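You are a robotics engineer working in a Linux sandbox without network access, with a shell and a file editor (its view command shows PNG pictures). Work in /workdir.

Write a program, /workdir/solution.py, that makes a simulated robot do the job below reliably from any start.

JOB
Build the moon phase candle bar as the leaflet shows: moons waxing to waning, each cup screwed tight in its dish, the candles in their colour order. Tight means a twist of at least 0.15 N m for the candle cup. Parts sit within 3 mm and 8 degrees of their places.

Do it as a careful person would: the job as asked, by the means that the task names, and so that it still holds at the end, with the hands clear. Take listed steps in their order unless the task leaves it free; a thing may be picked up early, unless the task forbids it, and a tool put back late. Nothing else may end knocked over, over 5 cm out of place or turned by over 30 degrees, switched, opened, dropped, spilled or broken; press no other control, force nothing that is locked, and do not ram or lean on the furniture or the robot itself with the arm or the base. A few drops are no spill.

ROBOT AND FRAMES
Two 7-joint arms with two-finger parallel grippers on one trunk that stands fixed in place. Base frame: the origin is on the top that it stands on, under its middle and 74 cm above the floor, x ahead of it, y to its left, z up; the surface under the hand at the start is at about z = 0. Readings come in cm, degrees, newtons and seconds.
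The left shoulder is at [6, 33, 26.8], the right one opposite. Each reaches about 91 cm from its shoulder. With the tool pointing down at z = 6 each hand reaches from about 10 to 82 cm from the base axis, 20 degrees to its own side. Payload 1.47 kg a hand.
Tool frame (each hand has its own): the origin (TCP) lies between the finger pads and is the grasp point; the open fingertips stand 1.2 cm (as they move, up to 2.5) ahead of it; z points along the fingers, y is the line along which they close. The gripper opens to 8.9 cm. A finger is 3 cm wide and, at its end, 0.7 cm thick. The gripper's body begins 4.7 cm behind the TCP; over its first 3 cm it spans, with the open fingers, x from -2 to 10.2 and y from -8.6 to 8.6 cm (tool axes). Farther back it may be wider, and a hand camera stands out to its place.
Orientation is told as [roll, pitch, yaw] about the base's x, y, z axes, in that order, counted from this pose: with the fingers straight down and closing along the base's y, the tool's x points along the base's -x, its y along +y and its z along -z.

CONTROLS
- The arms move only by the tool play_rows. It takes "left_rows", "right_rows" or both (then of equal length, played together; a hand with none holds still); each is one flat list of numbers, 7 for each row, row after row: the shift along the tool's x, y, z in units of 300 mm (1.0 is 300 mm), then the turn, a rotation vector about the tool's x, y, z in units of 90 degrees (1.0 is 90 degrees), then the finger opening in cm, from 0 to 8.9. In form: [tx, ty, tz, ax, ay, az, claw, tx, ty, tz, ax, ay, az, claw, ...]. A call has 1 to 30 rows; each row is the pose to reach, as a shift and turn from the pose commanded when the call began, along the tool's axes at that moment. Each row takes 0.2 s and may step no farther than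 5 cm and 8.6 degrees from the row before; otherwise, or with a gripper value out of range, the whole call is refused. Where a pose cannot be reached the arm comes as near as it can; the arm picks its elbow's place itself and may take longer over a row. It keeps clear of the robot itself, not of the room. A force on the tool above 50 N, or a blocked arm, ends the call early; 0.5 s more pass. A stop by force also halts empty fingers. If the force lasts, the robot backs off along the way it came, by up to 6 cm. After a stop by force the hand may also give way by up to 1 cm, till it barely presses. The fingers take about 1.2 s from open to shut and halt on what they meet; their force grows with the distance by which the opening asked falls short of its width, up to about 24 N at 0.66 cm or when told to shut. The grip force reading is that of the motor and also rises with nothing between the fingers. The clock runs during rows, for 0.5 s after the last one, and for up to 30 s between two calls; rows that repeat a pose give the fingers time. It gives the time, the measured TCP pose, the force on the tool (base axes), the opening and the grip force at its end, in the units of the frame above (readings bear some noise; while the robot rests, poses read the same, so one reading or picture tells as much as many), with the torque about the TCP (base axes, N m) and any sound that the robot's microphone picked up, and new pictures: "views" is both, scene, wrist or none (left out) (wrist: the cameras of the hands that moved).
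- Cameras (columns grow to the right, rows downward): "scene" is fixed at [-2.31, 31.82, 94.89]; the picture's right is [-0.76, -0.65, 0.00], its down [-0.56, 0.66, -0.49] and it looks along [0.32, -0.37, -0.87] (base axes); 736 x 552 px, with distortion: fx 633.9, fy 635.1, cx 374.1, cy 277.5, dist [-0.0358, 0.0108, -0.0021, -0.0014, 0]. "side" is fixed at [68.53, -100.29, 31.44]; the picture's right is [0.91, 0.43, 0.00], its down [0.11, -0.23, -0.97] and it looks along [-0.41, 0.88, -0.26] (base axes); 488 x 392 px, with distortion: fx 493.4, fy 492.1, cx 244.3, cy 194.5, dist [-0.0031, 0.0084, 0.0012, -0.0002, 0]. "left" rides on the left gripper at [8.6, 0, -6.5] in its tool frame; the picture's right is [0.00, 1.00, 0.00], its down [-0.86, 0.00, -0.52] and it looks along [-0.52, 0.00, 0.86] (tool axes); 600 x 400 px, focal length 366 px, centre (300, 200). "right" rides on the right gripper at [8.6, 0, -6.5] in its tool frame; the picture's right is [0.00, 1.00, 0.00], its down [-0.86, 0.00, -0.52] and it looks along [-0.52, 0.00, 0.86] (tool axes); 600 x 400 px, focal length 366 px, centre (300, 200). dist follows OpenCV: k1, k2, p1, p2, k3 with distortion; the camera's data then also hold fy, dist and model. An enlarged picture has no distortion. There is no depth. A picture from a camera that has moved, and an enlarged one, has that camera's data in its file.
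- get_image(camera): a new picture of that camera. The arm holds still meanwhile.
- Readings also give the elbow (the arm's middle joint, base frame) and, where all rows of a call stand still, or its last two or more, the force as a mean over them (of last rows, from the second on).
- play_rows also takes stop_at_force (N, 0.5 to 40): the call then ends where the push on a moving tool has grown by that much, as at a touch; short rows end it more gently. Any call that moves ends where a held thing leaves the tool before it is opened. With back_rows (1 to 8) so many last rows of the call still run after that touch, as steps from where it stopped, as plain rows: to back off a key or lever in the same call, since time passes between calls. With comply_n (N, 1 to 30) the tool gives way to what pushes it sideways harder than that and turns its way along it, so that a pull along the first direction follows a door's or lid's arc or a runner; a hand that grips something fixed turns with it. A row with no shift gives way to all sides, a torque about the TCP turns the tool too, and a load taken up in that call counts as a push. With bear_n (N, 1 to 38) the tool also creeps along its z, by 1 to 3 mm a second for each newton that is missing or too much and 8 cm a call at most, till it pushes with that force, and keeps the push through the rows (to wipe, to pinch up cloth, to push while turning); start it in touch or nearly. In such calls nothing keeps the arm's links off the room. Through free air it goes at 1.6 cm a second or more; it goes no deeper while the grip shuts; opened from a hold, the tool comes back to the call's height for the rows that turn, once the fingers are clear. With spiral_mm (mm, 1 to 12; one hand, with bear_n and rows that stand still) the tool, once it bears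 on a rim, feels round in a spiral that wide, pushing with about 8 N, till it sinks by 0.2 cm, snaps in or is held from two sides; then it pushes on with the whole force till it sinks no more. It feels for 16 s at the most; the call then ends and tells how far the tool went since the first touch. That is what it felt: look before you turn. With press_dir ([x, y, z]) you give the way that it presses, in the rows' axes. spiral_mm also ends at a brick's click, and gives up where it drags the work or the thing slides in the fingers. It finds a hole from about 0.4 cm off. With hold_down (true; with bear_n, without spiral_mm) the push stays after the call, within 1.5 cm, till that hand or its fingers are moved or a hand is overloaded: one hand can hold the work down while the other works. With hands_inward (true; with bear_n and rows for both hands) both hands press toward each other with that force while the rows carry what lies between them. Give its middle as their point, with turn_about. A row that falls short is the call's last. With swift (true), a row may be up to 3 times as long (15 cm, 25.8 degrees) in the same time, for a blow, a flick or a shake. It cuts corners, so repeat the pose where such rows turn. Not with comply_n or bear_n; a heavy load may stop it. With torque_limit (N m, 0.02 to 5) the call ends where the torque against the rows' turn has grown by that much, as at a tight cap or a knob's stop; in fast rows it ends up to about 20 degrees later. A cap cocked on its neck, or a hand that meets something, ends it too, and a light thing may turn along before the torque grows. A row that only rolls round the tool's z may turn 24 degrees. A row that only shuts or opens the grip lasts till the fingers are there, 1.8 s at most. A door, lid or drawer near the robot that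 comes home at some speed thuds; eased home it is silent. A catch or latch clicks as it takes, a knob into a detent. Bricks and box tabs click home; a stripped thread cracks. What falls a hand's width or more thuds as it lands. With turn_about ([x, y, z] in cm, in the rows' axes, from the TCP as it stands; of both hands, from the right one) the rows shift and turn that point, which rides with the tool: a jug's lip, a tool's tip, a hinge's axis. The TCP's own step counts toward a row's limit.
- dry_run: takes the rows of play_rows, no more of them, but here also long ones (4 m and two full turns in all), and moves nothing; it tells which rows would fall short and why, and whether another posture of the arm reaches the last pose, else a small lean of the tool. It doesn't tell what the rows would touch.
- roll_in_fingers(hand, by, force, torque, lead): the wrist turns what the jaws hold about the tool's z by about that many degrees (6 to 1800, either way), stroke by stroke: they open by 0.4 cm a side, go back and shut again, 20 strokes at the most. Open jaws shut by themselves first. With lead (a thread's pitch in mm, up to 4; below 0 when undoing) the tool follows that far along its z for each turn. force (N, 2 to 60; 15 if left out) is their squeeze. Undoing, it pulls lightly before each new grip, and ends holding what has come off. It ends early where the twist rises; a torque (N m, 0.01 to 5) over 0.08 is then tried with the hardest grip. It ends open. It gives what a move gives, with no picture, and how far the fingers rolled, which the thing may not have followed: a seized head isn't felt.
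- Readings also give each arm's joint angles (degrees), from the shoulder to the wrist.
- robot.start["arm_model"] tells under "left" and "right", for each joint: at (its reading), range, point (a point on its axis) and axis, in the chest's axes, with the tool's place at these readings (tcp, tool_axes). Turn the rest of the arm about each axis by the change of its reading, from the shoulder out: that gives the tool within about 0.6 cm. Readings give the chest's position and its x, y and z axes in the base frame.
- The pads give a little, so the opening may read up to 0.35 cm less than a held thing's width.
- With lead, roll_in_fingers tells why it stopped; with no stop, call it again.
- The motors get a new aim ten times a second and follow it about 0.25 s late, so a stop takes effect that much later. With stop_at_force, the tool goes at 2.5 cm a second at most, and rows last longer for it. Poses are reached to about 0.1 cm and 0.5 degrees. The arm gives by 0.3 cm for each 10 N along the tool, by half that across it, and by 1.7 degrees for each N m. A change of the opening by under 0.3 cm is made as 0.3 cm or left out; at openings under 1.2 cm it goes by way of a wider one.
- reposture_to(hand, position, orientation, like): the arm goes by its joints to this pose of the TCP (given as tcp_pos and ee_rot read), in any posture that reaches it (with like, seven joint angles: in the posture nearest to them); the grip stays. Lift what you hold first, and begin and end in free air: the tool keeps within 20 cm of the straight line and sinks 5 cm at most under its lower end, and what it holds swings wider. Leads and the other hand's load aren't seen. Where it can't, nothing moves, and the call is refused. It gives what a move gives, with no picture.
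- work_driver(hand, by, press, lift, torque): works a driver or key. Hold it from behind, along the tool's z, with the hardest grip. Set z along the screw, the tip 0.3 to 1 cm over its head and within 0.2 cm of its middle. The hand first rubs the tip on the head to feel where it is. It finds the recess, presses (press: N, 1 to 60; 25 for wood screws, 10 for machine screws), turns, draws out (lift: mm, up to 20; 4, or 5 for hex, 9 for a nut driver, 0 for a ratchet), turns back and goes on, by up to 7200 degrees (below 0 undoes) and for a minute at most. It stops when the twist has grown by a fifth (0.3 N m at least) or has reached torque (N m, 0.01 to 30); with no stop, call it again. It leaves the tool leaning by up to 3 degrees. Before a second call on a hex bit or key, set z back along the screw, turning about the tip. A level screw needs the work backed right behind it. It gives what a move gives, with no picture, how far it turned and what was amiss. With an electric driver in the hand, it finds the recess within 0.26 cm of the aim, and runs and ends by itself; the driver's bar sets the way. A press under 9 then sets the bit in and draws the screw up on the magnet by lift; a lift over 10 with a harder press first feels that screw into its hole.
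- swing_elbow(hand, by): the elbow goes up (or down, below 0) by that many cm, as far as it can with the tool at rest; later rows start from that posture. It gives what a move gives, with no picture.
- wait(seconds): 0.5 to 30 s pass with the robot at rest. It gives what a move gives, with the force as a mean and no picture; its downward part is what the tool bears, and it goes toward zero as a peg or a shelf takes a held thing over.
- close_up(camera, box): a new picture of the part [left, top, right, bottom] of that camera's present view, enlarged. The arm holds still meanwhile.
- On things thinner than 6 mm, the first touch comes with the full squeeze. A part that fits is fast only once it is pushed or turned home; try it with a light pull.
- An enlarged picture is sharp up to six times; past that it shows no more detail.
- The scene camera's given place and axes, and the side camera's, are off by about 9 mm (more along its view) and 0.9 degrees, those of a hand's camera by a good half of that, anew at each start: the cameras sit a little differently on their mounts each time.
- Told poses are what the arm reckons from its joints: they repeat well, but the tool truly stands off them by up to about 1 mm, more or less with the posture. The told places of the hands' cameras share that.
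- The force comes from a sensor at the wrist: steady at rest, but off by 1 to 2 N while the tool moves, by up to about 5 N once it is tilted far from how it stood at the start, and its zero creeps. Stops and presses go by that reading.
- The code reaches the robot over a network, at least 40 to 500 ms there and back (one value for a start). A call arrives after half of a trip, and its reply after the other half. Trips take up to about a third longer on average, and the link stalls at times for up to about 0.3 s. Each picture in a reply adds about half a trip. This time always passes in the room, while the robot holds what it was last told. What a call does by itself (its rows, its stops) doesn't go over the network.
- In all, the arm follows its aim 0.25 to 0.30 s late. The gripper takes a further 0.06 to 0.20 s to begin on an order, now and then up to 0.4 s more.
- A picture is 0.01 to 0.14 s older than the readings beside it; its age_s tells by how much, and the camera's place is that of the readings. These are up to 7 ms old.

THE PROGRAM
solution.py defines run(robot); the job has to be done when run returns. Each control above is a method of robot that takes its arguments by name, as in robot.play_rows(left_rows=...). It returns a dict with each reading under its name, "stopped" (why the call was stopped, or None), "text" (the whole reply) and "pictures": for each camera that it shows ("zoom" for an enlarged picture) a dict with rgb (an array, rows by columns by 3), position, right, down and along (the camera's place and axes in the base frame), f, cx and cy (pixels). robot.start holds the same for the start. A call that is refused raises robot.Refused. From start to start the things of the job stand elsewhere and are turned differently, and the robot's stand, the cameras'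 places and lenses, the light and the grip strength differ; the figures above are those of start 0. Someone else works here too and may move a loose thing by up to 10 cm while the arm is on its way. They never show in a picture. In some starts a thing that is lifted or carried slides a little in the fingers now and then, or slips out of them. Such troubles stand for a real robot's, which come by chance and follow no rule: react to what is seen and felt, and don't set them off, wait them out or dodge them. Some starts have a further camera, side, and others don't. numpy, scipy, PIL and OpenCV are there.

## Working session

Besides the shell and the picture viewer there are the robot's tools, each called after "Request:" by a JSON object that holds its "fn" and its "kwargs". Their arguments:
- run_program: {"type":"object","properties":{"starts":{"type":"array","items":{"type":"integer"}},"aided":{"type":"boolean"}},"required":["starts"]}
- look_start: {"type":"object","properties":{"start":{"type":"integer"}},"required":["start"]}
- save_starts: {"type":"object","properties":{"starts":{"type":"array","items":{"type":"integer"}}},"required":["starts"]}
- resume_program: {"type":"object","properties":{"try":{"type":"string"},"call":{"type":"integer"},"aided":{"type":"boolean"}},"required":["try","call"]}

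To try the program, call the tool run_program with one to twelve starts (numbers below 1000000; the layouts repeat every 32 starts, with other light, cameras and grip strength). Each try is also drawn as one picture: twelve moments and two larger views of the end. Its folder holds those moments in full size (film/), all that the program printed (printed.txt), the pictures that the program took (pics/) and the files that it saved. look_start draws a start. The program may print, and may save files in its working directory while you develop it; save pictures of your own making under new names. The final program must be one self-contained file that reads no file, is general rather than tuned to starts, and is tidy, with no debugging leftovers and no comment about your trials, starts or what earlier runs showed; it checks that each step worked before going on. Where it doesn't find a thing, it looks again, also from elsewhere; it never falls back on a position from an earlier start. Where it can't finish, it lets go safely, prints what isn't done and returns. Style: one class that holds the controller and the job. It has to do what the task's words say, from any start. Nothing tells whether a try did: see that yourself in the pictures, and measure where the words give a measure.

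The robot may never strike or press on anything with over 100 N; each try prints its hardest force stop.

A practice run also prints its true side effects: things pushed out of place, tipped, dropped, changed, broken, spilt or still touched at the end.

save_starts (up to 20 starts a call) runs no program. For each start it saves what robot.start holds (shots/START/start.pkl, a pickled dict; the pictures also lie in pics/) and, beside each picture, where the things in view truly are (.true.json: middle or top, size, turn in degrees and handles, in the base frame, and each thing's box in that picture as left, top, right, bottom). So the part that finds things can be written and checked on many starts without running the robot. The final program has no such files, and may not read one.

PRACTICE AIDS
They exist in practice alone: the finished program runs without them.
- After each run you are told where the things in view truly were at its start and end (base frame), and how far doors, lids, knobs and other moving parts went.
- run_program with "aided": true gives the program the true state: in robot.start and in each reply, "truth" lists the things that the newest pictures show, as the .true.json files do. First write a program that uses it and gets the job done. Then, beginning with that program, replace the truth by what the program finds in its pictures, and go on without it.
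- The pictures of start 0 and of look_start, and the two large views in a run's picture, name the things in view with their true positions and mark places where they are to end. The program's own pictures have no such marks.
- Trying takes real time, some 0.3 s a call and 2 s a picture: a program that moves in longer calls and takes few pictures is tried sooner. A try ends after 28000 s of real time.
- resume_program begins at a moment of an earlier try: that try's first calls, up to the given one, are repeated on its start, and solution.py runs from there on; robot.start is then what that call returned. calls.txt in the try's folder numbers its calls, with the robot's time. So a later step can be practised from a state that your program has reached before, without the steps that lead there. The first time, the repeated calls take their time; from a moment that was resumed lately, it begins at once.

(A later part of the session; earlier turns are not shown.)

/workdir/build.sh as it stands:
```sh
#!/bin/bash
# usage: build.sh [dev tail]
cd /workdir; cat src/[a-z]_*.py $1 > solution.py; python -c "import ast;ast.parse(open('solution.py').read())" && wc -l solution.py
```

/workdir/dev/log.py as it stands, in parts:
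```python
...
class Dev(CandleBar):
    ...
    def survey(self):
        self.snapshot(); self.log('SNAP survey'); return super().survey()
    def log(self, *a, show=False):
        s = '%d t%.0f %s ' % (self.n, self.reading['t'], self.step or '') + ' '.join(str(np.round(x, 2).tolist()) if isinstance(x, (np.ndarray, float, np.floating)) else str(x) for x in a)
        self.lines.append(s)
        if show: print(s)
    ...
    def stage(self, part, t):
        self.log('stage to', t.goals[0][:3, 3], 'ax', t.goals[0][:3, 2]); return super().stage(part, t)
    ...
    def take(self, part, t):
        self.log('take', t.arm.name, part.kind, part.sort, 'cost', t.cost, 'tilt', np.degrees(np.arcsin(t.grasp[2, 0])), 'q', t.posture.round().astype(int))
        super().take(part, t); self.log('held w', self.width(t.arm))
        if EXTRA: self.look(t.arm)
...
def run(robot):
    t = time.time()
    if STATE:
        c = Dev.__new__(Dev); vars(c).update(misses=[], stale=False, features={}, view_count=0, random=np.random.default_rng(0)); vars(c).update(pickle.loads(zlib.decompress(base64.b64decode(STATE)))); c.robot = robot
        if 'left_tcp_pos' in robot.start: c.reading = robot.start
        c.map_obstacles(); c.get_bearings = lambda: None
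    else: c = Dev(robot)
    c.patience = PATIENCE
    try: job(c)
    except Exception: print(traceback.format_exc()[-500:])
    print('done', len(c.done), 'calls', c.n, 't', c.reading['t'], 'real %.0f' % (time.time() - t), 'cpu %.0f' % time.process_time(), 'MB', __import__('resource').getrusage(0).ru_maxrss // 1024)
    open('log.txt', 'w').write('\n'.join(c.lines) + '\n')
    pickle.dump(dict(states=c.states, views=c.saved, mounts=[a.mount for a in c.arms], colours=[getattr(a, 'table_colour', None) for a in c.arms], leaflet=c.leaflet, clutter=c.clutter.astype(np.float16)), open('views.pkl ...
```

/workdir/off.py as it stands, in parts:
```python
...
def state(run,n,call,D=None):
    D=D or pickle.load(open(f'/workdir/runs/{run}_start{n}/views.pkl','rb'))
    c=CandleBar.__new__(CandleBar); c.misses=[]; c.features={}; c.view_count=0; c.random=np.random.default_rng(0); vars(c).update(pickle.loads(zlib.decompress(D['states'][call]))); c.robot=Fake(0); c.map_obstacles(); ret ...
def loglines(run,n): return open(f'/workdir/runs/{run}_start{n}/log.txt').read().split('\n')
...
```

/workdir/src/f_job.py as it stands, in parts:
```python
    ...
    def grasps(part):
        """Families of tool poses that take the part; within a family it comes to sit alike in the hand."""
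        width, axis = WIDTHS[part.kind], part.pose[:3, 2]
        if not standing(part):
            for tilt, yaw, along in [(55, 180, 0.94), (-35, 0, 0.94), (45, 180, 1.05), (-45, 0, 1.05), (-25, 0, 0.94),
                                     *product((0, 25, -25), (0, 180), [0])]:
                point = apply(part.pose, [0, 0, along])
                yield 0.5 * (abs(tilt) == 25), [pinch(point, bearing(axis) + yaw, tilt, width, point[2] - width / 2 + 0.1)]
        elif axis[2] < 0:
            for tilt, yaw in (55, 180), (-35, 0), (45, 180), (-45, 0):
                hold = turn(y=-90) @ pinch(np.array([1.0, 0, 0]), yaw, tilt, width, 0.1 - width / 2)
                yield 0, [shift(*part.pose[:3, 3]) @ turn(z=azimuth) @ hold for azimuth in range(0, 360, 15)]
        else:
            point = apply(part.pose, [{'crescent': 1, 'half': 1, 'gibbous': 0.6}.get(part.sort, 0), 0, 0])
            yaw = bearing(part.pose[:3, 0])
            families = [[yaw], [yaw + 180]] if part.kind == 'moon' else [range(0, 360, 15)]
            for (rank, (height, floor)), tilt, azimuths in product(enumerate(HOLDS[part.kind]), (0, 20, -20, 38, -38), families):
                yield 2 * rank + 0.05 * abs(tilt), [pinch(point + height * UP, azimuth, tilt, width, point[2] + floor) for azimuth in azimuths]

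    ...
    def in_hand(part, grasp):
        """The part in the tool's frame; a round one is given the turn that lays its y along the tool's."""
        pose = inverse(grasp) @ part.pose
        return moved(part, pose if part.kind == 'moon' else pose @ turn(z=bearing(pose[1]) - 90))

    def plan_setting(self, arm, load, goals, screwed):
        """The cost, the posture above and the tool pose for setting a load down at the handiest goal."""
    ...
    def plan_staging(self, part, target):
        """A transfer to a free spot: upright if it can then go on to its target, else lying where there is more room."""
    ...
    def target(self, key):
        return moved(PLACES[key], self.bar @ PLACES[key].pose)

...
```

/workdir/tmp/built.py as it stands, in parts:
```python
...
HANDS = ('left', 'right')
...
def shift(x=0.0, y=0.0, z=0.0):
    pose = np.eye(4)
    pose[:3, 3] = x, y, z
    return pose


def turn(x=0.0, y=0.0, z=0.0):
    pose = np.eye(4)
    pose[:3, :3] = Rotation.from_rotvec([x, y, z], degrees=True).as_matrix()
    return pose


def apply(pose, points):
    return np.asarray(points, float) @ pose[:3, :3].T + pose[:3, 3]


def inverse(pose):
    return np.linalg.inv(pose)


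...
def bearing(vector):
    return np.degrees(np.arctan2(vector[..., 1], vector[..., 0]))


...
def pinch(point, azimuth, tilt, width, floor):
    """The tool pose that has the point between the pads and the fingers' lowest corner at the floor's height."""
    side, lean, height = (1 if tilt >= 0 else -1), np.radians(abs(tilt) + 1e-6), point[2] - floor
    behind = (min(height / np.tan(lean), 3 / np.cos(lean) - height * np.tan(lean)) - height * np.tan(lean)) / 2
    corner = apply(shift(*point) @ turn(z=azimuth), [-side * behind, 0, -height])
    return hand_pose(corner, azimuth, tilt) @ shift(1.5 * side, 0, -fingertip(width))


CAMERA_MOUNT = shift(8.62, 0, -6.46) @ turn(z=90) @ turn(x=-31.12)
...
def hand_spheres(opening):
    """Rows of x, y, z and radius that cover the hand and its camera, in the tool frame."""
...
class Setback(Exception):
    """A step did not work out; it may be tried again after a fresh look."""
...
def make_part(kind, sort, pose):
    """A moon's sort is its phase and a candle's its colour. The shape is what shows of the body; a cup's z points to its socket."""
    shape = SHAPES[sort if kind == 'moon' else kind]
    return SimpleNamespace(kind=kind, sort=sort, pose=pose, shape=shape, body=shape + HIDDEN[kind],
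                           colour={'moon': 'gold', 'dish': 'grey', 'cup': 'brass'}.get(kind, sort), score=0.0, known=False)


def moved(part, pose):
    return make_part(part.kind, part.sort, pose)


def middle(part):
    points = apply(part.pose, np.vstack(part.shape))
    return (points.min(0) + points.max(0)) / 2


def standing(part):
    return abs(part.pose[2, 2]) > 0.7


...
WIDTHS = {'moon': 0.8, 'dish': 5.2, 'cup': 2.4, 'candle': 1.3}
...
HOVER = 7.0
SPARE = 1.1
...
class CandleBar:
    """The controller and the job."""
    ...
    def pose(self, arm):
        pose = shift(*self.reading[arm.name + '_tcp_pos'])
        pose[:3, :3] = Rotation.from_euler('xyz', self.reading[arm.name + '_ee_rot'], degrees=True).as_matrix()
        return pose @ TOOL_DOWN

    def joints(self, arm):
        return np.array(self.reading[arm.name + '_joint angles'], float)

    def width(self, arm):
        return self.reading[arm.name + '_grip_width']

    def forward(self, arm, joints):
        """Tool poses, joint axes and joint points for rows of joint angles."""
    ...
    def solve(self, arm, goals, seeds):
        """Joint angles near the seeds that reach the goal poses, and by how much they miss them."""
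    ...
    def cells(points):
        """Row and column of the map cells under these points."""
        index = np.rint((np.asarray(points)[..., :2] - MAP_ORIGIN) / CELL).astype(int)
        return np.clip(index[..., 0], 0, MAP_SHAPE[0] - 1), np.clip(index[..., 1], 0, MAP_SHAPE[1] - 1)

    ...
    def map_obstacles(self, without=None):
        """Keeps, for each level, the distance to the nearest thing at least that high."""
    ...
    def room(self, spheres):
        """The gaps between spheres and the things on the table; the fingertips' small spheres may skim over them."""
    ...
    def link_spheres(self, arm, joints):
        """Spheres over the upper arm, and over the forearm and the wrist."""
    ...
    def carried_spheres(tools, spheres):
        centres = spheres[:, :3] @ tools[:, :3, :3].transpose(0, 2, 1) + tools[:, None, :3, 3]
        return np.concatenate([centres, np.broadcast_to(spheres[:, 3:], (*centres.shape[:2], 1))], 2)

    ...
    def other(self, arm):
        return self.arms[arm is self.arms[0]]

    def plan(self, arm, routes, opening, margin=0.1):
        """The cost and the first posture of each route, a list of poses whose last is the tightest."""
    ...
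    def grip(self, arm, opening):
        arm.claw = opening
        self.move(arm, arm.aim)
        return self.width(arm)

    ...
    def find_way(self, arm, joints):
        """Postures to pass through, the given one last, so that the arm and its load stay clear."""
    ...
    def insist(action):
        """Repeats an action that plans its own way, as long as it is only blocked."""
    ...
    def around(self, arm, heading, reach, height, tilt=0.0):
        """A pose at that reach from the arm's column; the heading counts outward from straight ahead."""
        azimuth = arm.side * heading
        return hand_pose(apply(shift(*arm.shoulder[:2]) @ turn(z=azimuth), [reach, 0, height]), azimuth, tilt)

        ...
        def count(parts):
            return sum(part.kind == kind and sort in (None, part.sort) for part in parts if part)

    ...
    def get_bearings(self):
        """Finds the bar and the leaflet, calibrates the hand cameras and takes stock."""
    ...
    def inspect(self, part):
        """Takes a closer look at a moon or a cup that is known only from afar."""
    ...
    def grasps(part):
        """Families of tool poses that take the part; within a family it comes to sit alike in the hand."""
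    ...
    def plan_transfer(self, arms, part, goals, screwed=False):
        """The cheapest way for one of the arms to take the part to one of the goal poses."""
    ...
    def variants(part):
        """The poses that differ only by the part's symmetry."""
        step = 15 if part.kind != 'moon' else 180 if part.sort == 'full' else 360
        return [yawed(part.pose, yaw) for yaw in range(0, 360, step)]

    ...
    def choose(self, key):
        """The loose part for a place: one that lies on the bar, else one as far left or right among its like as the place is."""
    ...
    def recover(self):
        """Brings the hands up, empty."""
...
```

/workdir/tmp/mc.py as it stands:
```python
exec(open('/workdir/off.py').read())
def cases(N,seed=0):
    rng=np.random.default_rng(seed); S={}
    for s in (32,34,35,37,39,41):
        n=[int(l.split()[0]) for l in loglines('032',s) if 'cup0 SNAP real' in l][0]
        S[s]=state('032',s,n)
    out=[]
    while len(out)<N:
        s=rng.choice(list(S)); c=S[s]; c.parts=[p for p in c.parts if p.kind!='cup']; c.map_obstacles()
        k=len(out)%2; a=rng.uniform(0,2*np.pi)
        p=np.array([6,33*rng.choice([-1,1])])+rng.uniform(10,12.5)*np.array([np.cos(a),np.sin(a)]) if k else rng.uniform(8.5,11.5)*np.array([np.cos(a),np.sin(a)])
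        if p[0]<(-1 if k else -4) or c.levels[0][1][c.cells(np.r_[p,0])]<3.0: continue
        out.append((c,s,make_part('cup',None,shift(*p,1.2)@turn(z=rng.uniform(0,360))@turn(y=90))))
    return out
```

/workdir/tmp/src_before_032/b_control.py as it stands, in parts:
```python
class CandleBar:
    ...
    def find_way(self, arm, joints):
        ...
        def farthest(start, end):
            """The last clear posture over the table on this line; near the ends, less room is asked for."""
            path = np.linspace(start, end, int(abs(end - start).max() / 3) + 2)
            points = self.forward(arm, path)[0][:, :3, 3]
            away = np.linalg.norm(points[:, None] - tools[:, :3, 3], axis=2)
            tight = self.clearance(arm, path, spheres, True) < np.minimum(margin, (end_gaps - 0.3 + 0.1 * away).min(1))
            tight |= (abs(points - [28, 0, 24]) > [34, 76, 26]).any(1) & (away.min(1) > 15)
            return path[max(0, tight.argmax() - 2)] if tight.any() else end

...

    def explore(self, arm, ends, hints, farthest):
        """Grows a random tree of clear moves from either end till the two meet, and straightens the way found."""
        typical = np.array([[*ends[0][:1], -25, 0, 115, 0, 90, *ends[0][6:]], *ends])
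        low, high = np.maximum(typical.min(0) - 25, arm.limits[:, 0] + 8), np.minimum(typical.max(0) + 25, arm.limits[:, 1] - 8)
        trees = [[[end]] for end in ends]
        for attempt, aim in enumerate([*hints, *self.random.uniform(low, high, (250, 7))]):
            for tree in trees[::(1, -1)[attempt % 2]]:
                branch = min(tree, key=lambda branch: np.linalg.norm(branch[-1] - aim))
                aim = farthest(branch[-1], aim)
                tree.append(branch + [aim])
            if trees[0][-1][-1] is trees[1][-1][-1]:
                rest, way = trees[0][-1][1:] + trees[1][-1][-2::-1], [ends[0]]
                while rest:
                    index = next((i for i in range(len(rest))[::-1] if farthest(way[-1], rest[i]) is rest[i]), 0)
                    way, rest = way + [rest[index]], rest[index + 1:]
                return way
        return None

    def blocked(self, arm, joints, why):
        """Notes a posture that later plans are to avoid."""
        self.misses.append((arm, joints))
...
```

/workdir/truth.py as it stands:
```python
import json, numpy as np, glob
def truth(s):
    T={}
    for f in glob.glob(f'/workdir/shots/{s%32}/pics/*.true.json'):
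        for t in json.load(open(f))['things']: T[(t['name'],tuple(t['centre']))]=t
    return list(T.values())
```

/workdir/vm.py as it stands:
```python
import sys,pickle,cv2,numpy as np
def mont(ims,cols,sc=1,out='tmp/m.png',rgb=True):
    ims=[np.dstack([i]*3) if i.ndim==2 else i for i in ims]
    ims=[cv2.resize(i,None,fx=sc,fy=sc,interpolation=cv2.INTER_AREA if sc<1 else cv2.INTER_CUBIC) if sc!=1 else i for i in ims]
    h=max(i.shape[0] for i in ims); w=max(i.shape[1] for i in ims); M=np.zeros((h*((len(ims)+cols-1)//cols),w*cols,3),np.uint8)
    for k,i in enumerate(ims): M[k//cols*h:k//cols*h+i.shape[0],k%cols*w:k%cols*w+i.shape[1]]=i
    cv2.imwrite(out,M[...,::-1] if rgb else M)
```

```bash
cd /workdir; cat > tmp/t1.py <<'E'
exec(open('/workdir/off.py').read())
def parts(c,arm,q):
    spheres=hand_spheres(c.width(arm)); spheres[:,3]=np.maximum(spheres[:,3],.3)
    def gaps(ours, theirs):
        d = np.linalg.norm(ours[:, :, None, :3] - theirs[:, None, :, :3], axis=3)
        return (d - ours[:, :, None, 3] - theirs[:, None, :, 3]).min((1, 2))
    T=c.forward(arm,q)[0]; hand=c.carried_spheres(T,spheres); up,lo=c.link_spheres(arm,q)
    fixed = np.array([[*each.shoulder[:2], z, 6.0] for each in c.arms for z in range(3, 24, 4)])
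    return np.c_[T[:,:3,3],c.room(hand).min(1),c.room(lo).min(1),c.room(up[:,4:]).min(1),gaps(hand,fixed[None]),gaps(lo,fixed[None]),gaps(hand,up),gaps(lo[:,-4:],up[:,:5])]
for s,n,goal in ((35,587,[58,36,-7,97,-13,24,-146]),(39,466,[155,-30,-24,167,162,-43,-33])):
    c=state('032',s,n); arm=c.arms[1]
    q=np.array([c.joints(arm),goal],float); print(q); print(parts(c,arm,q))
    print(parts(c,arm,np.linspace(*q,12)).round(1))
E
time python tmp/t1.py; grep -n "vias\|REFUSED" runs/032_start35/log.txt | sed -n '1,200p' | awk -F' ' '$3=="cup1"' | head -20 | cut -c1-200
```

```text
[[  35.   -67.6   65.9  161.8 -108.9  -52.8  -24.7]
 [  58.    36.    -7.    97.   -13.    24.  -146. ]]
[[-4.44 -8.13 10.01  1.7   5.5  21.98 11.29 10.3   6.81  4.97]
 [49.38 20.13 10.39  7.18  8.96 15.64 29.8  21.03 39.01 39.95]]
[[ -4.4  -8.1  10.    1.7   5.5  22.   11.3  10.3   6.8   5. ]
 [ -9.9  -1.   16.3  -0.5   3.   23.9  17.3  13.1  11.7   8.9]
 [-12.4   5.5  24.2  -1.4  -1.2  25.4  23.1  15.3  17.   13. ]
 [-11.1  11.5  32.4  -2.2  -4.7  26.7  19.3  17.4  22.5  17.3]
 [ -6.1  17.1  39.   -0.5  -4.7  27.5  16.1  19.   27.9  21.5]
 [  1.8  21.8  42.8   4.1  -4.4  26.9  13.3  20.3  32.9  24.6]
 [ 11.5  25.5  43.1  10.    1.9  25.1  13.1  21.2  36.8  27.6]
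 [ 21.6  27.7  40.1  17.6   9.4  22.4  13.2  21.3  38.3  30.5]
 [ 31.   28.1  34.3  24.4  12.4  19.6  14.5  21.3  39.1  33.2]
 [ 39.   26.9  26.8  18.1  14.6  17.5  18.8  21.7  39.2  35.7]
 [ 45.1  24.   18.5  13.1  13.3  16.2  24.5  21.4  39.1  38. ]
 [ 49.4  20.1  10.4   7.2   9.   15.6  29.8  21.   39.   39.9]]
[[158.8 -53.5   4.9 166.4  -9.3  84.7 -35.8]
 [155.  -30.  -24.  167.  162.  -43.  -33. ]]
[[ -5.9  -24.28  16.97   9.24  19.3   25.36   4.86   9.44   6.03   8.79]
 [  0.54 -22.28   9.56   2.31  10.5   27.78   0.2    1.58   1.8    2.06]]
[[ -5.9 -24.3  17.    9.2  19.3  25.4   4.9   9.4   6.    8.8]
 [-12.3 -28.4  16.2   8.4  18.8  25.7   8.8   9.9   9.1  11.1]
 [-18.7 -30.2  17.8   9.6  16.3  25.9  12.2   9.9  12.3  13.6]
 [-24.2 -29.   20.4  11.9  13.8  26.2  15.5   9.8  15.3  15.7]
 [-27.7 -24.8  22.9  12.8  11.3  26.4  17.9   9.8  17.9  16.2]
 [-28.4 -18.8  23.9   6.    9.6  26.7  19.1   9.7  19.   15. ]
 [-26.2 -12.7  23.    0.5   7.8  26.9  18.3   9.6  18.4  13.1]
 [-21.3  -8.2  20.2  -2.2   6.3  27.1  16.4   9.5  16.7  10.9]
 [-14.9  -6.7  16.3  -1.2   6.6  27.3  13.6   9.4  14.2   8.4]
 [ -8.2  -9.   12.4   1.5   8.6  27.5  10.2   7.5  11.1   6.2]
 [ -2.7 -14.6   9.9   2.4  11.5  27.6   5.6   5.    6.8   4.4]
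 [  0.5 -22.3   9.6   2.3  10.5  27.8   0.2   1.6   1.8   2.1]]
211:520 t1035 cup1 vias 1
215:527 t1050 cup1 vias 2
221:565 t1109 cup1 vias 3
225:571 t1126 cup1 vias 5
240:594 t1200 cup1 vias 2
246:635 t1265 cup1 vias 2
250:641 t1279 cup1 vias 1
255:669 t1318 cup1 vias 2
257:679 t1337 cup1 vias 1
261:683 t1352 cup1 vias 2
279:700 t1421 cup1 vias 1
284:731 t1497 cup1 vias 1
286:740 t1514 cup1 vias 1
290:745 t1527 cup1 vias 1
417:983 t2094 cup1 vias 1
421:988 t2110 cup1 vias 2
427:1027 t2177 cup1 vias 1
431:1033 t2191 cup1 vias 1
437:1071 t2249 cup1 vias 1
real	0m0.651s
user	0m0.700s
sys	0m0.124s
```

```bash
cd /workdir; python - <<'E'
def sub(f,a,b):
    s=open(f).read(); assert s.count(a)==1,(f,a,s.count(a)); open(f,'w').write(s.replace(a,b))
sub('src/f_job.py','''point[2] - width / 2 + 0.1)]
''','''point[2] - width / 2 + 0.1)]
            yield 1.5, [part.pose @ turn(z=roll) @ inverse(part.pose) @ pinch(middle(part), bearing(axis) + yaw, tilt, width, middle(part)[2] - 0.5)
                        for tilt, yaw, roll in product((0, 25, -25, 45, -45), (0, 180), (15, -15))]
''')
E
cat > tmp/q.py <<'E'
exec(open('/workdir/tmp/mc.py').read())
# builds path queries
Q=[]
for c,s,cup in cases(48,1):
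    c.parts.append(cup); c.map_obstacles(); c.misses=[]
    peer={}
    class Stop(Exception): pass
    def trav(arm,goal,q,then=None): peer[arm.name]=q; raise Stop
    c.travel=trav
    for a in c.arms:
        try: c.peer(a,cup,bearing(cup.pose[:3,2])+np.array([0,180]))
        except (Stop,Setback): pass
    c.map_obstacles(cup)
    t=c.plan_staging(cup,c.target(('cup',1)))
    c.parts.pop()
    if t.cost==np.inf: print(s,cup.pose[:2,3],'NO PLAN',list(peer)); continue
    arm=t.arm; load=c.in_hand(cup,t.grasp); _,qset,seat=c.plan_setting(arm,load,t.goals,False)
    lift=c.solve(arm,np.array([shift(z=HOVER)@t.grasp]),t.posture[None])[0][0]
    front=c.plan(arm,[[c.around(arm,0,35,15)]],3.5)[1][0]
    print(s,cup.pose[:2,3].round(1),arm.name,'%.1f'%t.cost,t.posture.round().astype(int),'up' if t.goals[0][2,2]>.7 else 'lying','roll %.0f'%np.degrees(np.arcsin(t.grasp[2,1])),list(peer))
    if arm.name in peer: Q+=[(s,cup,arm.name,None,front,peer[arm.name]),(s,cup,arm.name,None,peer[arm.name],t.posture)]
    Q+=[(s,cup,arm.name,load,lift,qset)]
pickle.dump(Q,open('/workdir/tmp/Q.pkl','wb'))
E
time python tmp/q.py
```

```text
41 [ 4.6 -8.6] right 4.2 [151  -8  -3 164 132 -40  -5] lying roll -15 ['left', 'right']
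35 [17.2 35. ] left 3.9 [ 28  -5   0 155 -14  76 150] lying roll -15 ['left']
39 [ 2.2 -9.1] right 4.0 [150 -70 -55 173 121 -46 -19] lying roll -15 ['left', 'right']
37 [  6.  -43.7] right 5.9 [-42  -9   0 159 -16  75 -32] lying roll -15 ['right']
32 [10.4 -2.5] right 3.0 [ 63  -2   1 144  23  57  34] lying roll 0 ['left', 'right']
41 [ 3.9 45.2] left 5.3 [-141  -13  -17  163   17   71 -163] up roll 0 ['left']
32 [7.7 6.9] right 2.8 [ 76   4   2 136  19  48 -35] lying roll -15 ['left', 'right']
35 [14.8 28. ] left 6.1 [ 13  -2   0 152   6  77  25] lying roll -15 ['left', 'right']
35 [ 6.2 -8.2] right 6.6 [ 48 -63  68 166  48  62 155] lying roll -15 ['right']
41 [13.2 42.7] left 2.3 [-44 -25   0 164  -3  70  28] lying roll -15 ['left']
39 [ 3.9 10.2] left 5.9 [113 -44 -25 173 159 -26  -3] up roll 0 ['left']
39 [ 16.6 -27. ] right 6.5 [ -33   15   14  144 -166  -54 -165] up roll 0 ['right']
32 [ 4.8 -8. ] right 3.4 [ 118  -44  -25  173  148  -22 -132] lying roll -15 ['left', 'right']
39 [10.2 21.3] left 2.8 [ 83 -25   1 164  -7  70 -42] lying roll 15 ['left', 'right']
32 [ 7.7 -6. ] right 6.4 [164  14  -1 169 115 -46  23] lying roll -15 ['left', 'right']
35 [ 18.2 -31.1] right 6.0 [ -42   27    0  135 -164  -61    7] up roll 0 ['right']
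39 [ 7.9 -6.9] right 3.5 [ 72 -25  -1 164  19  47 -31] lying roll -15 ['left', 'right']
34 [ 10.8 -42.3] right 3.0 [  21 -102  -73  162  -56  122   57] lying roll 0 ['right']
39 [-3.26 -8.43] NO PLAN ['left', 'right']
34 [17.  33.4] left 1.3 [-24 -17   0 160   8  70   8] up roll 0 ['left']
39 [ 7.  -7.7] right 3.2 [129 -48 -42 171 134 -31  17] up roll 0 ['left', 'right']
34 [  5.4 -21.1] right 4.0 [ 128  -11   -3  159  167  -46 -116] lying roll 15 ['left', 'right']
34 [ 5.7 -9. ] right 5.3 [121 -10  -2 154 153 -36   9] lying roll -15 ['left', 'right']
34 [ 1.2 44.5] left 1.9 [-122  -24    0  163    3   70  -28] lying roll 15 ['left']
37 [  2.8 -10.4] right 4.7 [167 -19 -14 169 -48  66 154] up roll 0 ['left', 'right']
35 [ 1.8 22.5] left 4.2 [  63  -10   22  157 -167  -47  -78] lying roll -15 ['left']
32 [2.1 8.7] right 3.8 [ 78  19   3 116  23  66  69] lying roll 15 ['left', 'right']
35 [ 8.6 21.4] left 6.4 [148  23  -1 144 160 -57  -7] up roll 0 ['left']
35 [-3.1 10.6] left 2.4 [150 -50 -39 173 137 -31  15] up roll 0 ['left']
35 [ 4.9 22.1] left 5.2 [ 137   21  -67  145 -158  -59  129] lying roll 15 ['left']
34 [ 5.2 -8.1] left 3.6 [ 76  21   3 113  19  70  63] lying roll -15 ['left', 'right']
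32 [ 2.1 22.4] left 4.1 [  12 -106   72  162   59  130  -48] lying roll 0 ['left']
32 [-2.4 10.5] left 2.6 [167 -32 -35 165 136 -36 -32] lying roll 15 ['left', 'right']
39 [ 14.3 -38.6] right 6.2 [-49  -2   0 151   6  77  25] lying roll 15 ['right']
35 [-0.8 11. ] left 1.8 [160 -66 -54 172 122 -46  15] lying roll 0 ['left', 'right']
41 [ 9.8 22.8] left 2.1 [ 80 -15   0 159  -4  71  -4] up roll 0 ['left', 'right']
35 [ 1.8 10. ] left 6.1 [167  20   3 151 135 -52  -8] up roll 0 ['left', 'right']
35 [ 5.9 43.2] left 5.6 [-133   -7    0  158   14   75   30] lying roll -15 ['left']
35 [  1.5 -10. ] right 5.2 [167 -20 -12 170 -49  65 153] up roll 0 ['left', 'right']
37 [17.4 35.5] left 4.4 [ -11    2    0  147    0   78 -159] lying roll 15 ['left']
32 [-1.9 -9.1] right 2.2 [167 -44 -36 173 -58  63 128] lying roll 0 ['right']
32 [ 10.8 -23.7] right 5.1 [  39   -2    0  152    9   77 -153] lying roll -15 ['left', 'right']
35 [  3.  -10.1] right 3.6 [129  -7  -2 152 155 -38  23] lying roll -15 ['right']
35 [16.2 34.5] left 5.2 [ 22  -4   0 154 -11  76 152] lying roll -15 ['left']
32 [-0.8  9.3] left 3.5 [151 -88 -67 173 113 -56   0] up roll 0 ['left', 'right']
32 [ 14.1 -40.2] right 1.6 [-11 -20   1 163 -11  70 -11] up roll 0 ['right']
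39 [10.5 -2.5] right 6.7 [ 40 -13   1 165  63  55  55] lying roll 15 ['left', 'right']
37 [ 8.8 21. ] left 6.5 [ -10  -82   80  152 -127  -84   81] up roll 0 ['left']
real	8m36.602s
user	8m36.420s
sys	0m0.152s
```

```bash
cd /workdir; cat > tmp/pb.py <<'E'
exec(open('/workdir/tmp/mc.py').read())
Q=pickle.load(open('/workdir/tmp/Q.pkl','rb')); S={}
for s in (32,34,35,37,39,41):
    n=[int(l.split()[0]) for l in loglines('032',s) if 'cup0 SNAP real' in l][0]
    S[s]=state('032',s,n); S[s].parts=[p for p in S[s].parts if p.kind!='cup']
Q.append((35,None,'right',state('032',35,587).arms[1].load,np.array([35,-67.6,65.9,161.8,-108.9,-52.8,-24.7]),np.array([58,36,-7,97,-13,24,-146.])))
Q.append((39,None,'right',None,np.array([158.8,-53.5,4.9,166.4,-9.3,84.7,-35.8]),np.array([155,-30,-24,167,162,-43,-33.])))
half=int(sys.argv[1]); fails=0; T=0; vias=[]
for i,(s,cup,hand,load,q0,q1) in enumerate(Q):
    if i%2!=half: continue
    c=S[s]; c.map_obstacles(); arm=c.arms[HANDS.index(hand)]; other=c.other(arm); arm.load=load
    qp=c.plan(other,[[c.around(other,70,36,36)]],3.5)[1][0]; P=c.forward(other,qp[None])[0][0]
    c.reading=dict(c.reading,**{hand+'_joint angles':q0,hand+'_grip_width':2.4 if load else 3.5,other.name+'_joint angles':qp,other.name+'_tcp_pos':P[:3,3]})
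    t=time.process_time()
    try: vias.append(len(c.find_way(arm,q1)))
    except Blocked: fails+=1; print(i,s,hand,bool(load),q0.round().astype(int),q1.round().astype(int),'%.0fs'%(time.process_time()-t))
    T+=time.process_time()-t
print('fails',fails,'of',len(vias)+fails,'cpu %.0f'%T,'vias',np.bincount(vias))
E
export OMP_NUM_THREADS=1; (python tmp/pb.py 0 > tmp/pb0.txt & python tmp/pb.py 1 > tmp/pb1.txt; wait); cat tmp/pb0.txt tmp/pb1.txt
```

```text
82 35 left False [ 58 -78  57 173  64  80 108] [150 -50 -39 173 137 -31  15] 13s
94 32 left False [139 -33   3 157 -19  69 -51] [167 -32 -35 165 136 -36 -32] 14s
106 35 left False [134 -56   5 170 -19  69 -77] [167  20   3 151 135 -52  -8] 17s
142 39 right False [159 -54   5 166  -9  85 -36] [155 -30 -24 167 162 -43 -33] 16s
fails 4 of 72 cpu 155 vias [ 0 38 17  8  3  1  1]
65 34 right True [116 -10  -3 153 154 -35   4] [ -2  -9   0 150   0  39  58] 15s
85 35 left False [ 96 -70   0 170   0  88   0] [ 137   21  -67  145 -158  -59  129] 13s
93 32 left False [  0 -17   0 148   0  49   0] [139 -33   3 157 -19  69 -51] 9s
141 35 right True [  35  -68   66  162 -109  -53  -25] [  58   36   -7   97  -13   24 -146] 14s
fails 4 of 71 cpu 151 vias [ 0 31 14 13  8  1]
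```

```bash
cd /workdir; python - <<'E'
f='src/b_control.py'
s=open(f).read(); a=s.index('    def explore('); b=s.index("            if trees[0][-1][-1] is trees[1][-1][-1]:")
s=s[:a]+'''    def explore(self, arm, ends, hints, farthest):
        """Grows a random tree of clear moves from either end till the two meet, and straightens the way found."""
        typical = np.array([[0, -25, 0, 115, 0, 90, 0], *ends])
        trees = [[[end]] for end in ends]
        for attempt in range(500):
            order = trees[::(1, -1)[attempt % 2]]
            if attempt < len(hints):
                aim = hints[attempt]
            elif attempt % 3:
                aim = self.random.normal(order[0][self.random.integers(len(order[0]))][-1], 20)
            else:
                aim = self.random.uniform(typical.min(0) - 25, typical.max(0) + 25)
            aim = np.clip(aim, arm.limits[:, 0] + 8, arm.limits[:, 1] - 8)
            for tree in order:
                branch = min(tree, key=lambda branch: np.linalg.norm(branch[-1] - aim))
                aim = farthest(branch[-1], aim)
                if np.array_equal(aim, branch[-1]):
                    break
                tree.append(branch + [aim])
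'''+s[b:]
s=s.replace("abs(points - [28, 0, 24]) > [34, 76, 26]","abs(points - [25, 0, 24]) > [37, 76, 26]")
open(f,'w').write(s)
E
sed -i 's/yield 1.5, \[part.pose @ turn(z=roll)/yield 4, [part.pose @ turn(z=roll)/' src/f_job.py
export OMP_NUM_THREADS=1; (python tmp/pb.py 0 > tmp/pb0.txt & sleep 2; python tmp/pb.py 1 > tmp/pb1.txt; wait); cat tmp/pb0.txt tmp/pb1.txt
```

```text
fails 0 of 72 cpu 47 vias [ 0 38 17  7  6  2  2]
fails 0 of 71 cpu 51 vias [ 0 31 16 13  7  3  0  1]
```

```bash
cd /workdir; cat > tmp/t1.py <<'E'
exec(open('/workdir/tmp/mc.py').read())
class Stop(Exception): pass
def trav(arm,goal,q,then=None): raise Stop(goal)
def look(c,a,cup,az):
    try: c.peer(a,cup,az)
    except Stop as e: return (e.args[0]@CAMERA_MOUNT)[:3,3]
    except Setback: return None
bad=[0,0,0]
for c,s,cup in cases(120,int(sys.argv[1])):
    c.travel=trav; c.misses=[]
    def best(part):
        m=np.inf
        for pen,G in c.grasps(part):
            routes=[[g@shift(z=-HOVER),shift(z=HOVER)@g,g] for g in G]
            if pen<m: m=min(m,pen+min(c.plan(a,routes,WIDTHS[part.kind]+SPARE)[0].min() for a in c.arms))
        return m
    m=best(cup)
    p=cup.pose[:3,3]; r=np.linalg.norm(p[:2]); d=make_part('dish',None,shift(*(p[:2]*max(1,9.5/r))))
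    md=best(d) if c.levels[0][1][c.cells(d.pose[:3,3])]>4 else 0
    c.parts.append(cup); c.map_obstacles(); ax=bearing(cup.pose[:3,2]); ok=[]
    for a in c.arms:
        side=look(c,a,cup,ax+np.array([90,270])); end=look(c,a,cup,ax+np.array([0,180]))
        e=None if end is None else apply(inverse(cup.pose),end)
        ok.append((side is not None, e is not None and abs(e[2])-1.55>.38*np.linalg.norm(e)))
    c.parts.pop(); 
    vis=any(all(o) for o in ok)
    if m==np.inf or md==np.inf or not vis: print(s,p[:2].round(1),'ax %.0f'%ax,'cup %.1f dish %.1f'%(m,md),ok)
    bad=np.add(bad,[m==np.inf,md==np.inf,not vis]); c.map_obstacles()
print(bad)
E
export OMP_NUM_THREADS=1; (python tmp/t1.py 1 > tmp/pb0.txt & sleep 2; python tmp/t1.py 2 > tmp/pb1.txt; wait); cat tmp/pb0.txt tmp/pb1.txt
```

```text
39 [-3.3 -8.4] ax 143 cup inf dish 0.0 [(False, np.True_), (True, np.True_)]
34 [-3.   8.5] ax 175 cup 6.4 dish inf [(True, np.True_), (False, np.True_)]
34 [-3.7  8.9] ax -161 cup 6.4 dish inf [(True, np.True_), (False, np.True_)]
[1 2 0]
34 [ 5.  -8.1] ax -55 cup 8.2 dish inf [(True, np.True_), (True, np.True_)]
32 [-3.2  9. ] ax -137 cup 1.7 dish inf [(True, np.True_), (False, np.True_)]
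41 [11.2  1. ] ax 85 cup inf dish 0.0 [(True, np.True_), (True, np.True_)]
39 [-3.3 -8.2] ax -167 cup inf dish 0.0 [(False, np.True_), (True, np.True_)]
35 [5.  7.4] ax 164 cup 6.7 dish inf [(True, np.True_), (False, np.True_)]
[2 3 0]
```

```bash
cd /workdir; python - <<'E'
f='src/f_job.py'
s=open(f).read(); a=s.index('        if not standing(part):\n            for tilt'); b=s.index("        elif axis[2] < 0:")
s=s[:a]+'''
        def across(tilt, yaw, along=0.0, roll=0.0):
            point = apply(part.pose, [0, 0, along])
            grasp = pinch(point, bearing(axis) + yaw, tilt, width, point[2] - width / 2 + 0.1 + 0.04 * abs(roll))
            return part.pose @ turn(z=roll) @ inverse(part.pose) @ grasp

        if not standing(part):
            for hold in (55, 180, 0.94), (-35, 0, 0.94), (45, 180, 1.05), (-45, 0, 1.05), (-25, 0, 0.94), *product((0, 25, -25), (0, 180)):
                yield 0.5 * (abs(hold[0]) == 25), [across(*hold)]
            for penalty, yaws in (4, (0, 180)), (8, (-12, 12, 168, 192)):
                yield penalty, [across(*hold) for hold in product((0, 25, -25, 45, -45, 58), yaws, [0], (0, 15, -15))]
'''+s[b:]
open(f,'w').write(s)
E
cat > tmp/t2.py <<'E'
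import glob,re,collections,numpy as np
T=collections.defaultdict(list)
for f in sorted(glob.glob('runs/03[12]_start*/log.txt')+glob.glob('runs/025_start*/log.txt')):
    last=None
    for l in open(f):
        m=re.search(r" (moon|dish|cup|candle)\d (lower|press \{.*\}) (-?[\d.]+)",l)
        if m: last=(m[1],float(m[3]),m[2])
        if ' shows ' in l and last and 'review' not in l: T[last[0]].append((last[1],f[5:-8].replace('_start','/'))); last=None
for k in T:
    a=sorted(T[k]); print(k,len(a),'pcts',np.percentile([x[0] for x in a],[0,10,50,90]),a[-14:])
E
python tmp/t2.py; grep -h -B4 -A3 "SETBACK the cup is not in the hand\|SETBACK the dish is not in" runs/032_start3[39]/log.txt | cut -c1-150; sed -n '330,335p' runs/032_start33/calls.txt;  sed -n '283,288p' runs/032_start39/calls.txt
```

```text
moon 80 pcts [-0.08  -0.04  -0.     0.153] [(0.05, '032/37'), (0.06, '032/37'), (0.12, '032/35'), (0.13, '032/38'), (0.15, '031/18'), (0.15, '032/35'), (0.18, '032/37'), (0.18, '032/40'), (0.36, '032/41'), (0.41, '032/35'), (0.44, '032/38'), (0.48, '031/15'), (0.56, '032/36'), (0.81, '031/12')]
dish 60 pcts [-0.1   -0.022  0.035  0.306] [(0.26, '031/18'), (0.26, '032/34'), (0.26, '032/39'), (0.27, '031/16'), (0.28, '032/39'), (0.3, '031/11'), (0.3, '032/40'), (0.3, '032/41'), (0.36, '032/32'), (0.39, '032/38'), (0.41, '032/34'), (0.42, '031/20'), (0.42, '032/41'), (0.82, '031/19')]
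cup 55 pcts [-0.06  -0.03   0.01   0.056] [(0.03, '032/32'), (0.03, '032/37'), (0.04, '032/33'), (0.04, '032/41'), (0.05, '031/20'), (0.05, '032/34'), (0.05, '032/35'), (0.05, '032/37'), (0.06, '032/32'), (0.06, '032/40'), (0.07, '032/33'), (0.07, '032/39'), (0.08, '032/39'), (0.1, '032/40')]
candle 53 pcts [-0.25 -0.02  0.02  0.3 ] [(0.06, '032/33'), (0.07, '032/41'), (0.09, '032/40'), (0.1, '032/41'), (0.15, '032/32'), (0.22, '032/35'), (0.27, '031/20'), (0.3, '031/14'), (0.3, '032/36'), (0.38, '032/35'), (0.86, '032/32'), (0.93, '032/34'), (1.08, '031/16'), (1.1, '032/34')]
324 t474 cup0 sight inspect_cup cup None [50.03, 54.11, 1.55] ax [0.0, 0.0, 1.0] d [0.03, 0.11] score 0.86
326 t475 cup0 sight inspect_cup cup None [50.03, 54.11, 1.55] ax [0.0, 0.0, 1.0] d [-0.0, 0.0] score 0.86
326 t475 cup0 take left cup None cost 2.6 tilt 0.0 q [-26, 12, 0, 122, 0, 45, 4]
330 t478 cup0 sight take cup None [49.97, 54.03, 1.55] ax [0.0, 0.0, 1.0] d [-0.05, -0.08] score 0.81
333 t483 cup0 SETBACK the cup is not in the hand
335 t486 cup0 SNAP survey
361 t513 cup0 bar d [0.07, 0.04] 0.14
361 t513 cup0 stock 12 2s cagr(44,13)64 caye(43,17)59 care(45,7)56 cabl(42,23)64 cu(20,41)81 cu(10,17)73 cu(9,-18)71 cu(60,56)71
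--
277 t399 dish3 SNAP real 948
277 t399 dish3 take right dish None cost 1.11 tilt -20.0 q [-73, -6, 0, 145, 1, 60, 1]
278 t401 dish3 vias 1
283 t406 dish3 sight take dish None [14.01, -58.6, 0.0] ax [0.0, 0.0, 1.0] d [0.02, -0.0] score 0.95
286 t411 dish3 SETBACK the dish is not in the hand
288 t415 dish3 SNAP survey
314 t445 dish3 bar d [-0.03, -0.07] 0.31
314 t445 dish3 stock 12 2s cagr(43,-16)66 caye(43,-11)62 care(44,-21)61 cabl(42,-5)67 cu(2,13)78 cu(33,-59)77 cu(0,-22)73 cu(18,-2)70 di(22,-54)86
330 477.7 s get_image
331 478.5 s play_rows
332 481.9 s play_rows
333 483.1 s play_rows
334 484.1 s play_rows
335 486.3 s play_rows
283 406.1 s get_image
284 407.0 s play_rows
285 410.2 s play_rows
286 411.4 s play_rows
287 412.6 s play_rows
288 414.6 s play_rows
```

```bash
cd /workdir; cat > tmp/drop.py <<'E'
def job(c):
    c.get_bearings()
    rng = np.random.default_rng(int(abs(c.bar[1, 3]) * 1000))
    c.step = 'rolled'
    # leaning grasps on two cups
    cups = [p for p in c.parts if p.kind == 'cup']
    for part in cups[:2]:
        try:
            c.inspect(part); c.map_obstacles(part)
            fams = list(CandleBar.grasps(part))
            pen, G = fams[-1 if rng.random() < .4 else -2]
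            G = [g for g in G if abs(g[2, 1]) > .1]; rng.shuffle(G)
            c.grasps = lambda p, G=G[:10], part=part: iter([(0, G)]) if p is part else CandleBar.grasps(p)
            def attempt():
                t = c.plan_staging(part, c.target(('cup', 1)))
                if t.cost == np.inf: raise Setback('no plan')
                c.log('rolled grasp pen', pen, 'roll', np.degrees(np.arcsin(t.grasp[2, 1])))
                c.stage(part, t)
            c.insist(attempt)
            del c.grasps
            c.inspect(part)
        except Setback as e:
            c.log('SETBACK', e); vars(c).pop('grasps', None); c.recover()
    c.step = 'drop'
    keys = [('moon', int(i)) for i in rng.choice(7, 3, replace=False)] + [('candle', int(i)) for i in rng.choice(4, 2, replace=False)]
    for key in keys:
        try:
            part = c.choose(key); c.map_obstacles(part)
            t = c.plan_transfer(c.arms, part, c.variants(c.target(key)))
            h = rng.uniform(2, 7)
            rise = c.rise
            c.rise = lambda arm, height, **k: rise(arm, h, **k)
            c.take(part, t); del c.rise
            c.log('DROP', key, part.sort, part.pose[:3, 3], 'h', h)
            c.grip(t.arm, WIDTHS[key[0]] + 0.35); t.arm.load = None
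            c.grip(t.arm, 3.0)
            c.rise(t.arm, 12 - h)
            c.parts.append(moved(part, part.pose)); c.parts[-1].kind = 'x'
            c.look(t.arm)
        except Setback as e:
            c.log('SETBACK', e); vars(c).pop('rise', None); c.recover()
    c.step = 'after'; c.map_obstacles()
    c.survey()
LIMIT=3000
E
cat dev/log.py tmp/drop.py > tmp/tail.py; ./build.sh tmp/tail.py
```

```text
1593 solution.py
```

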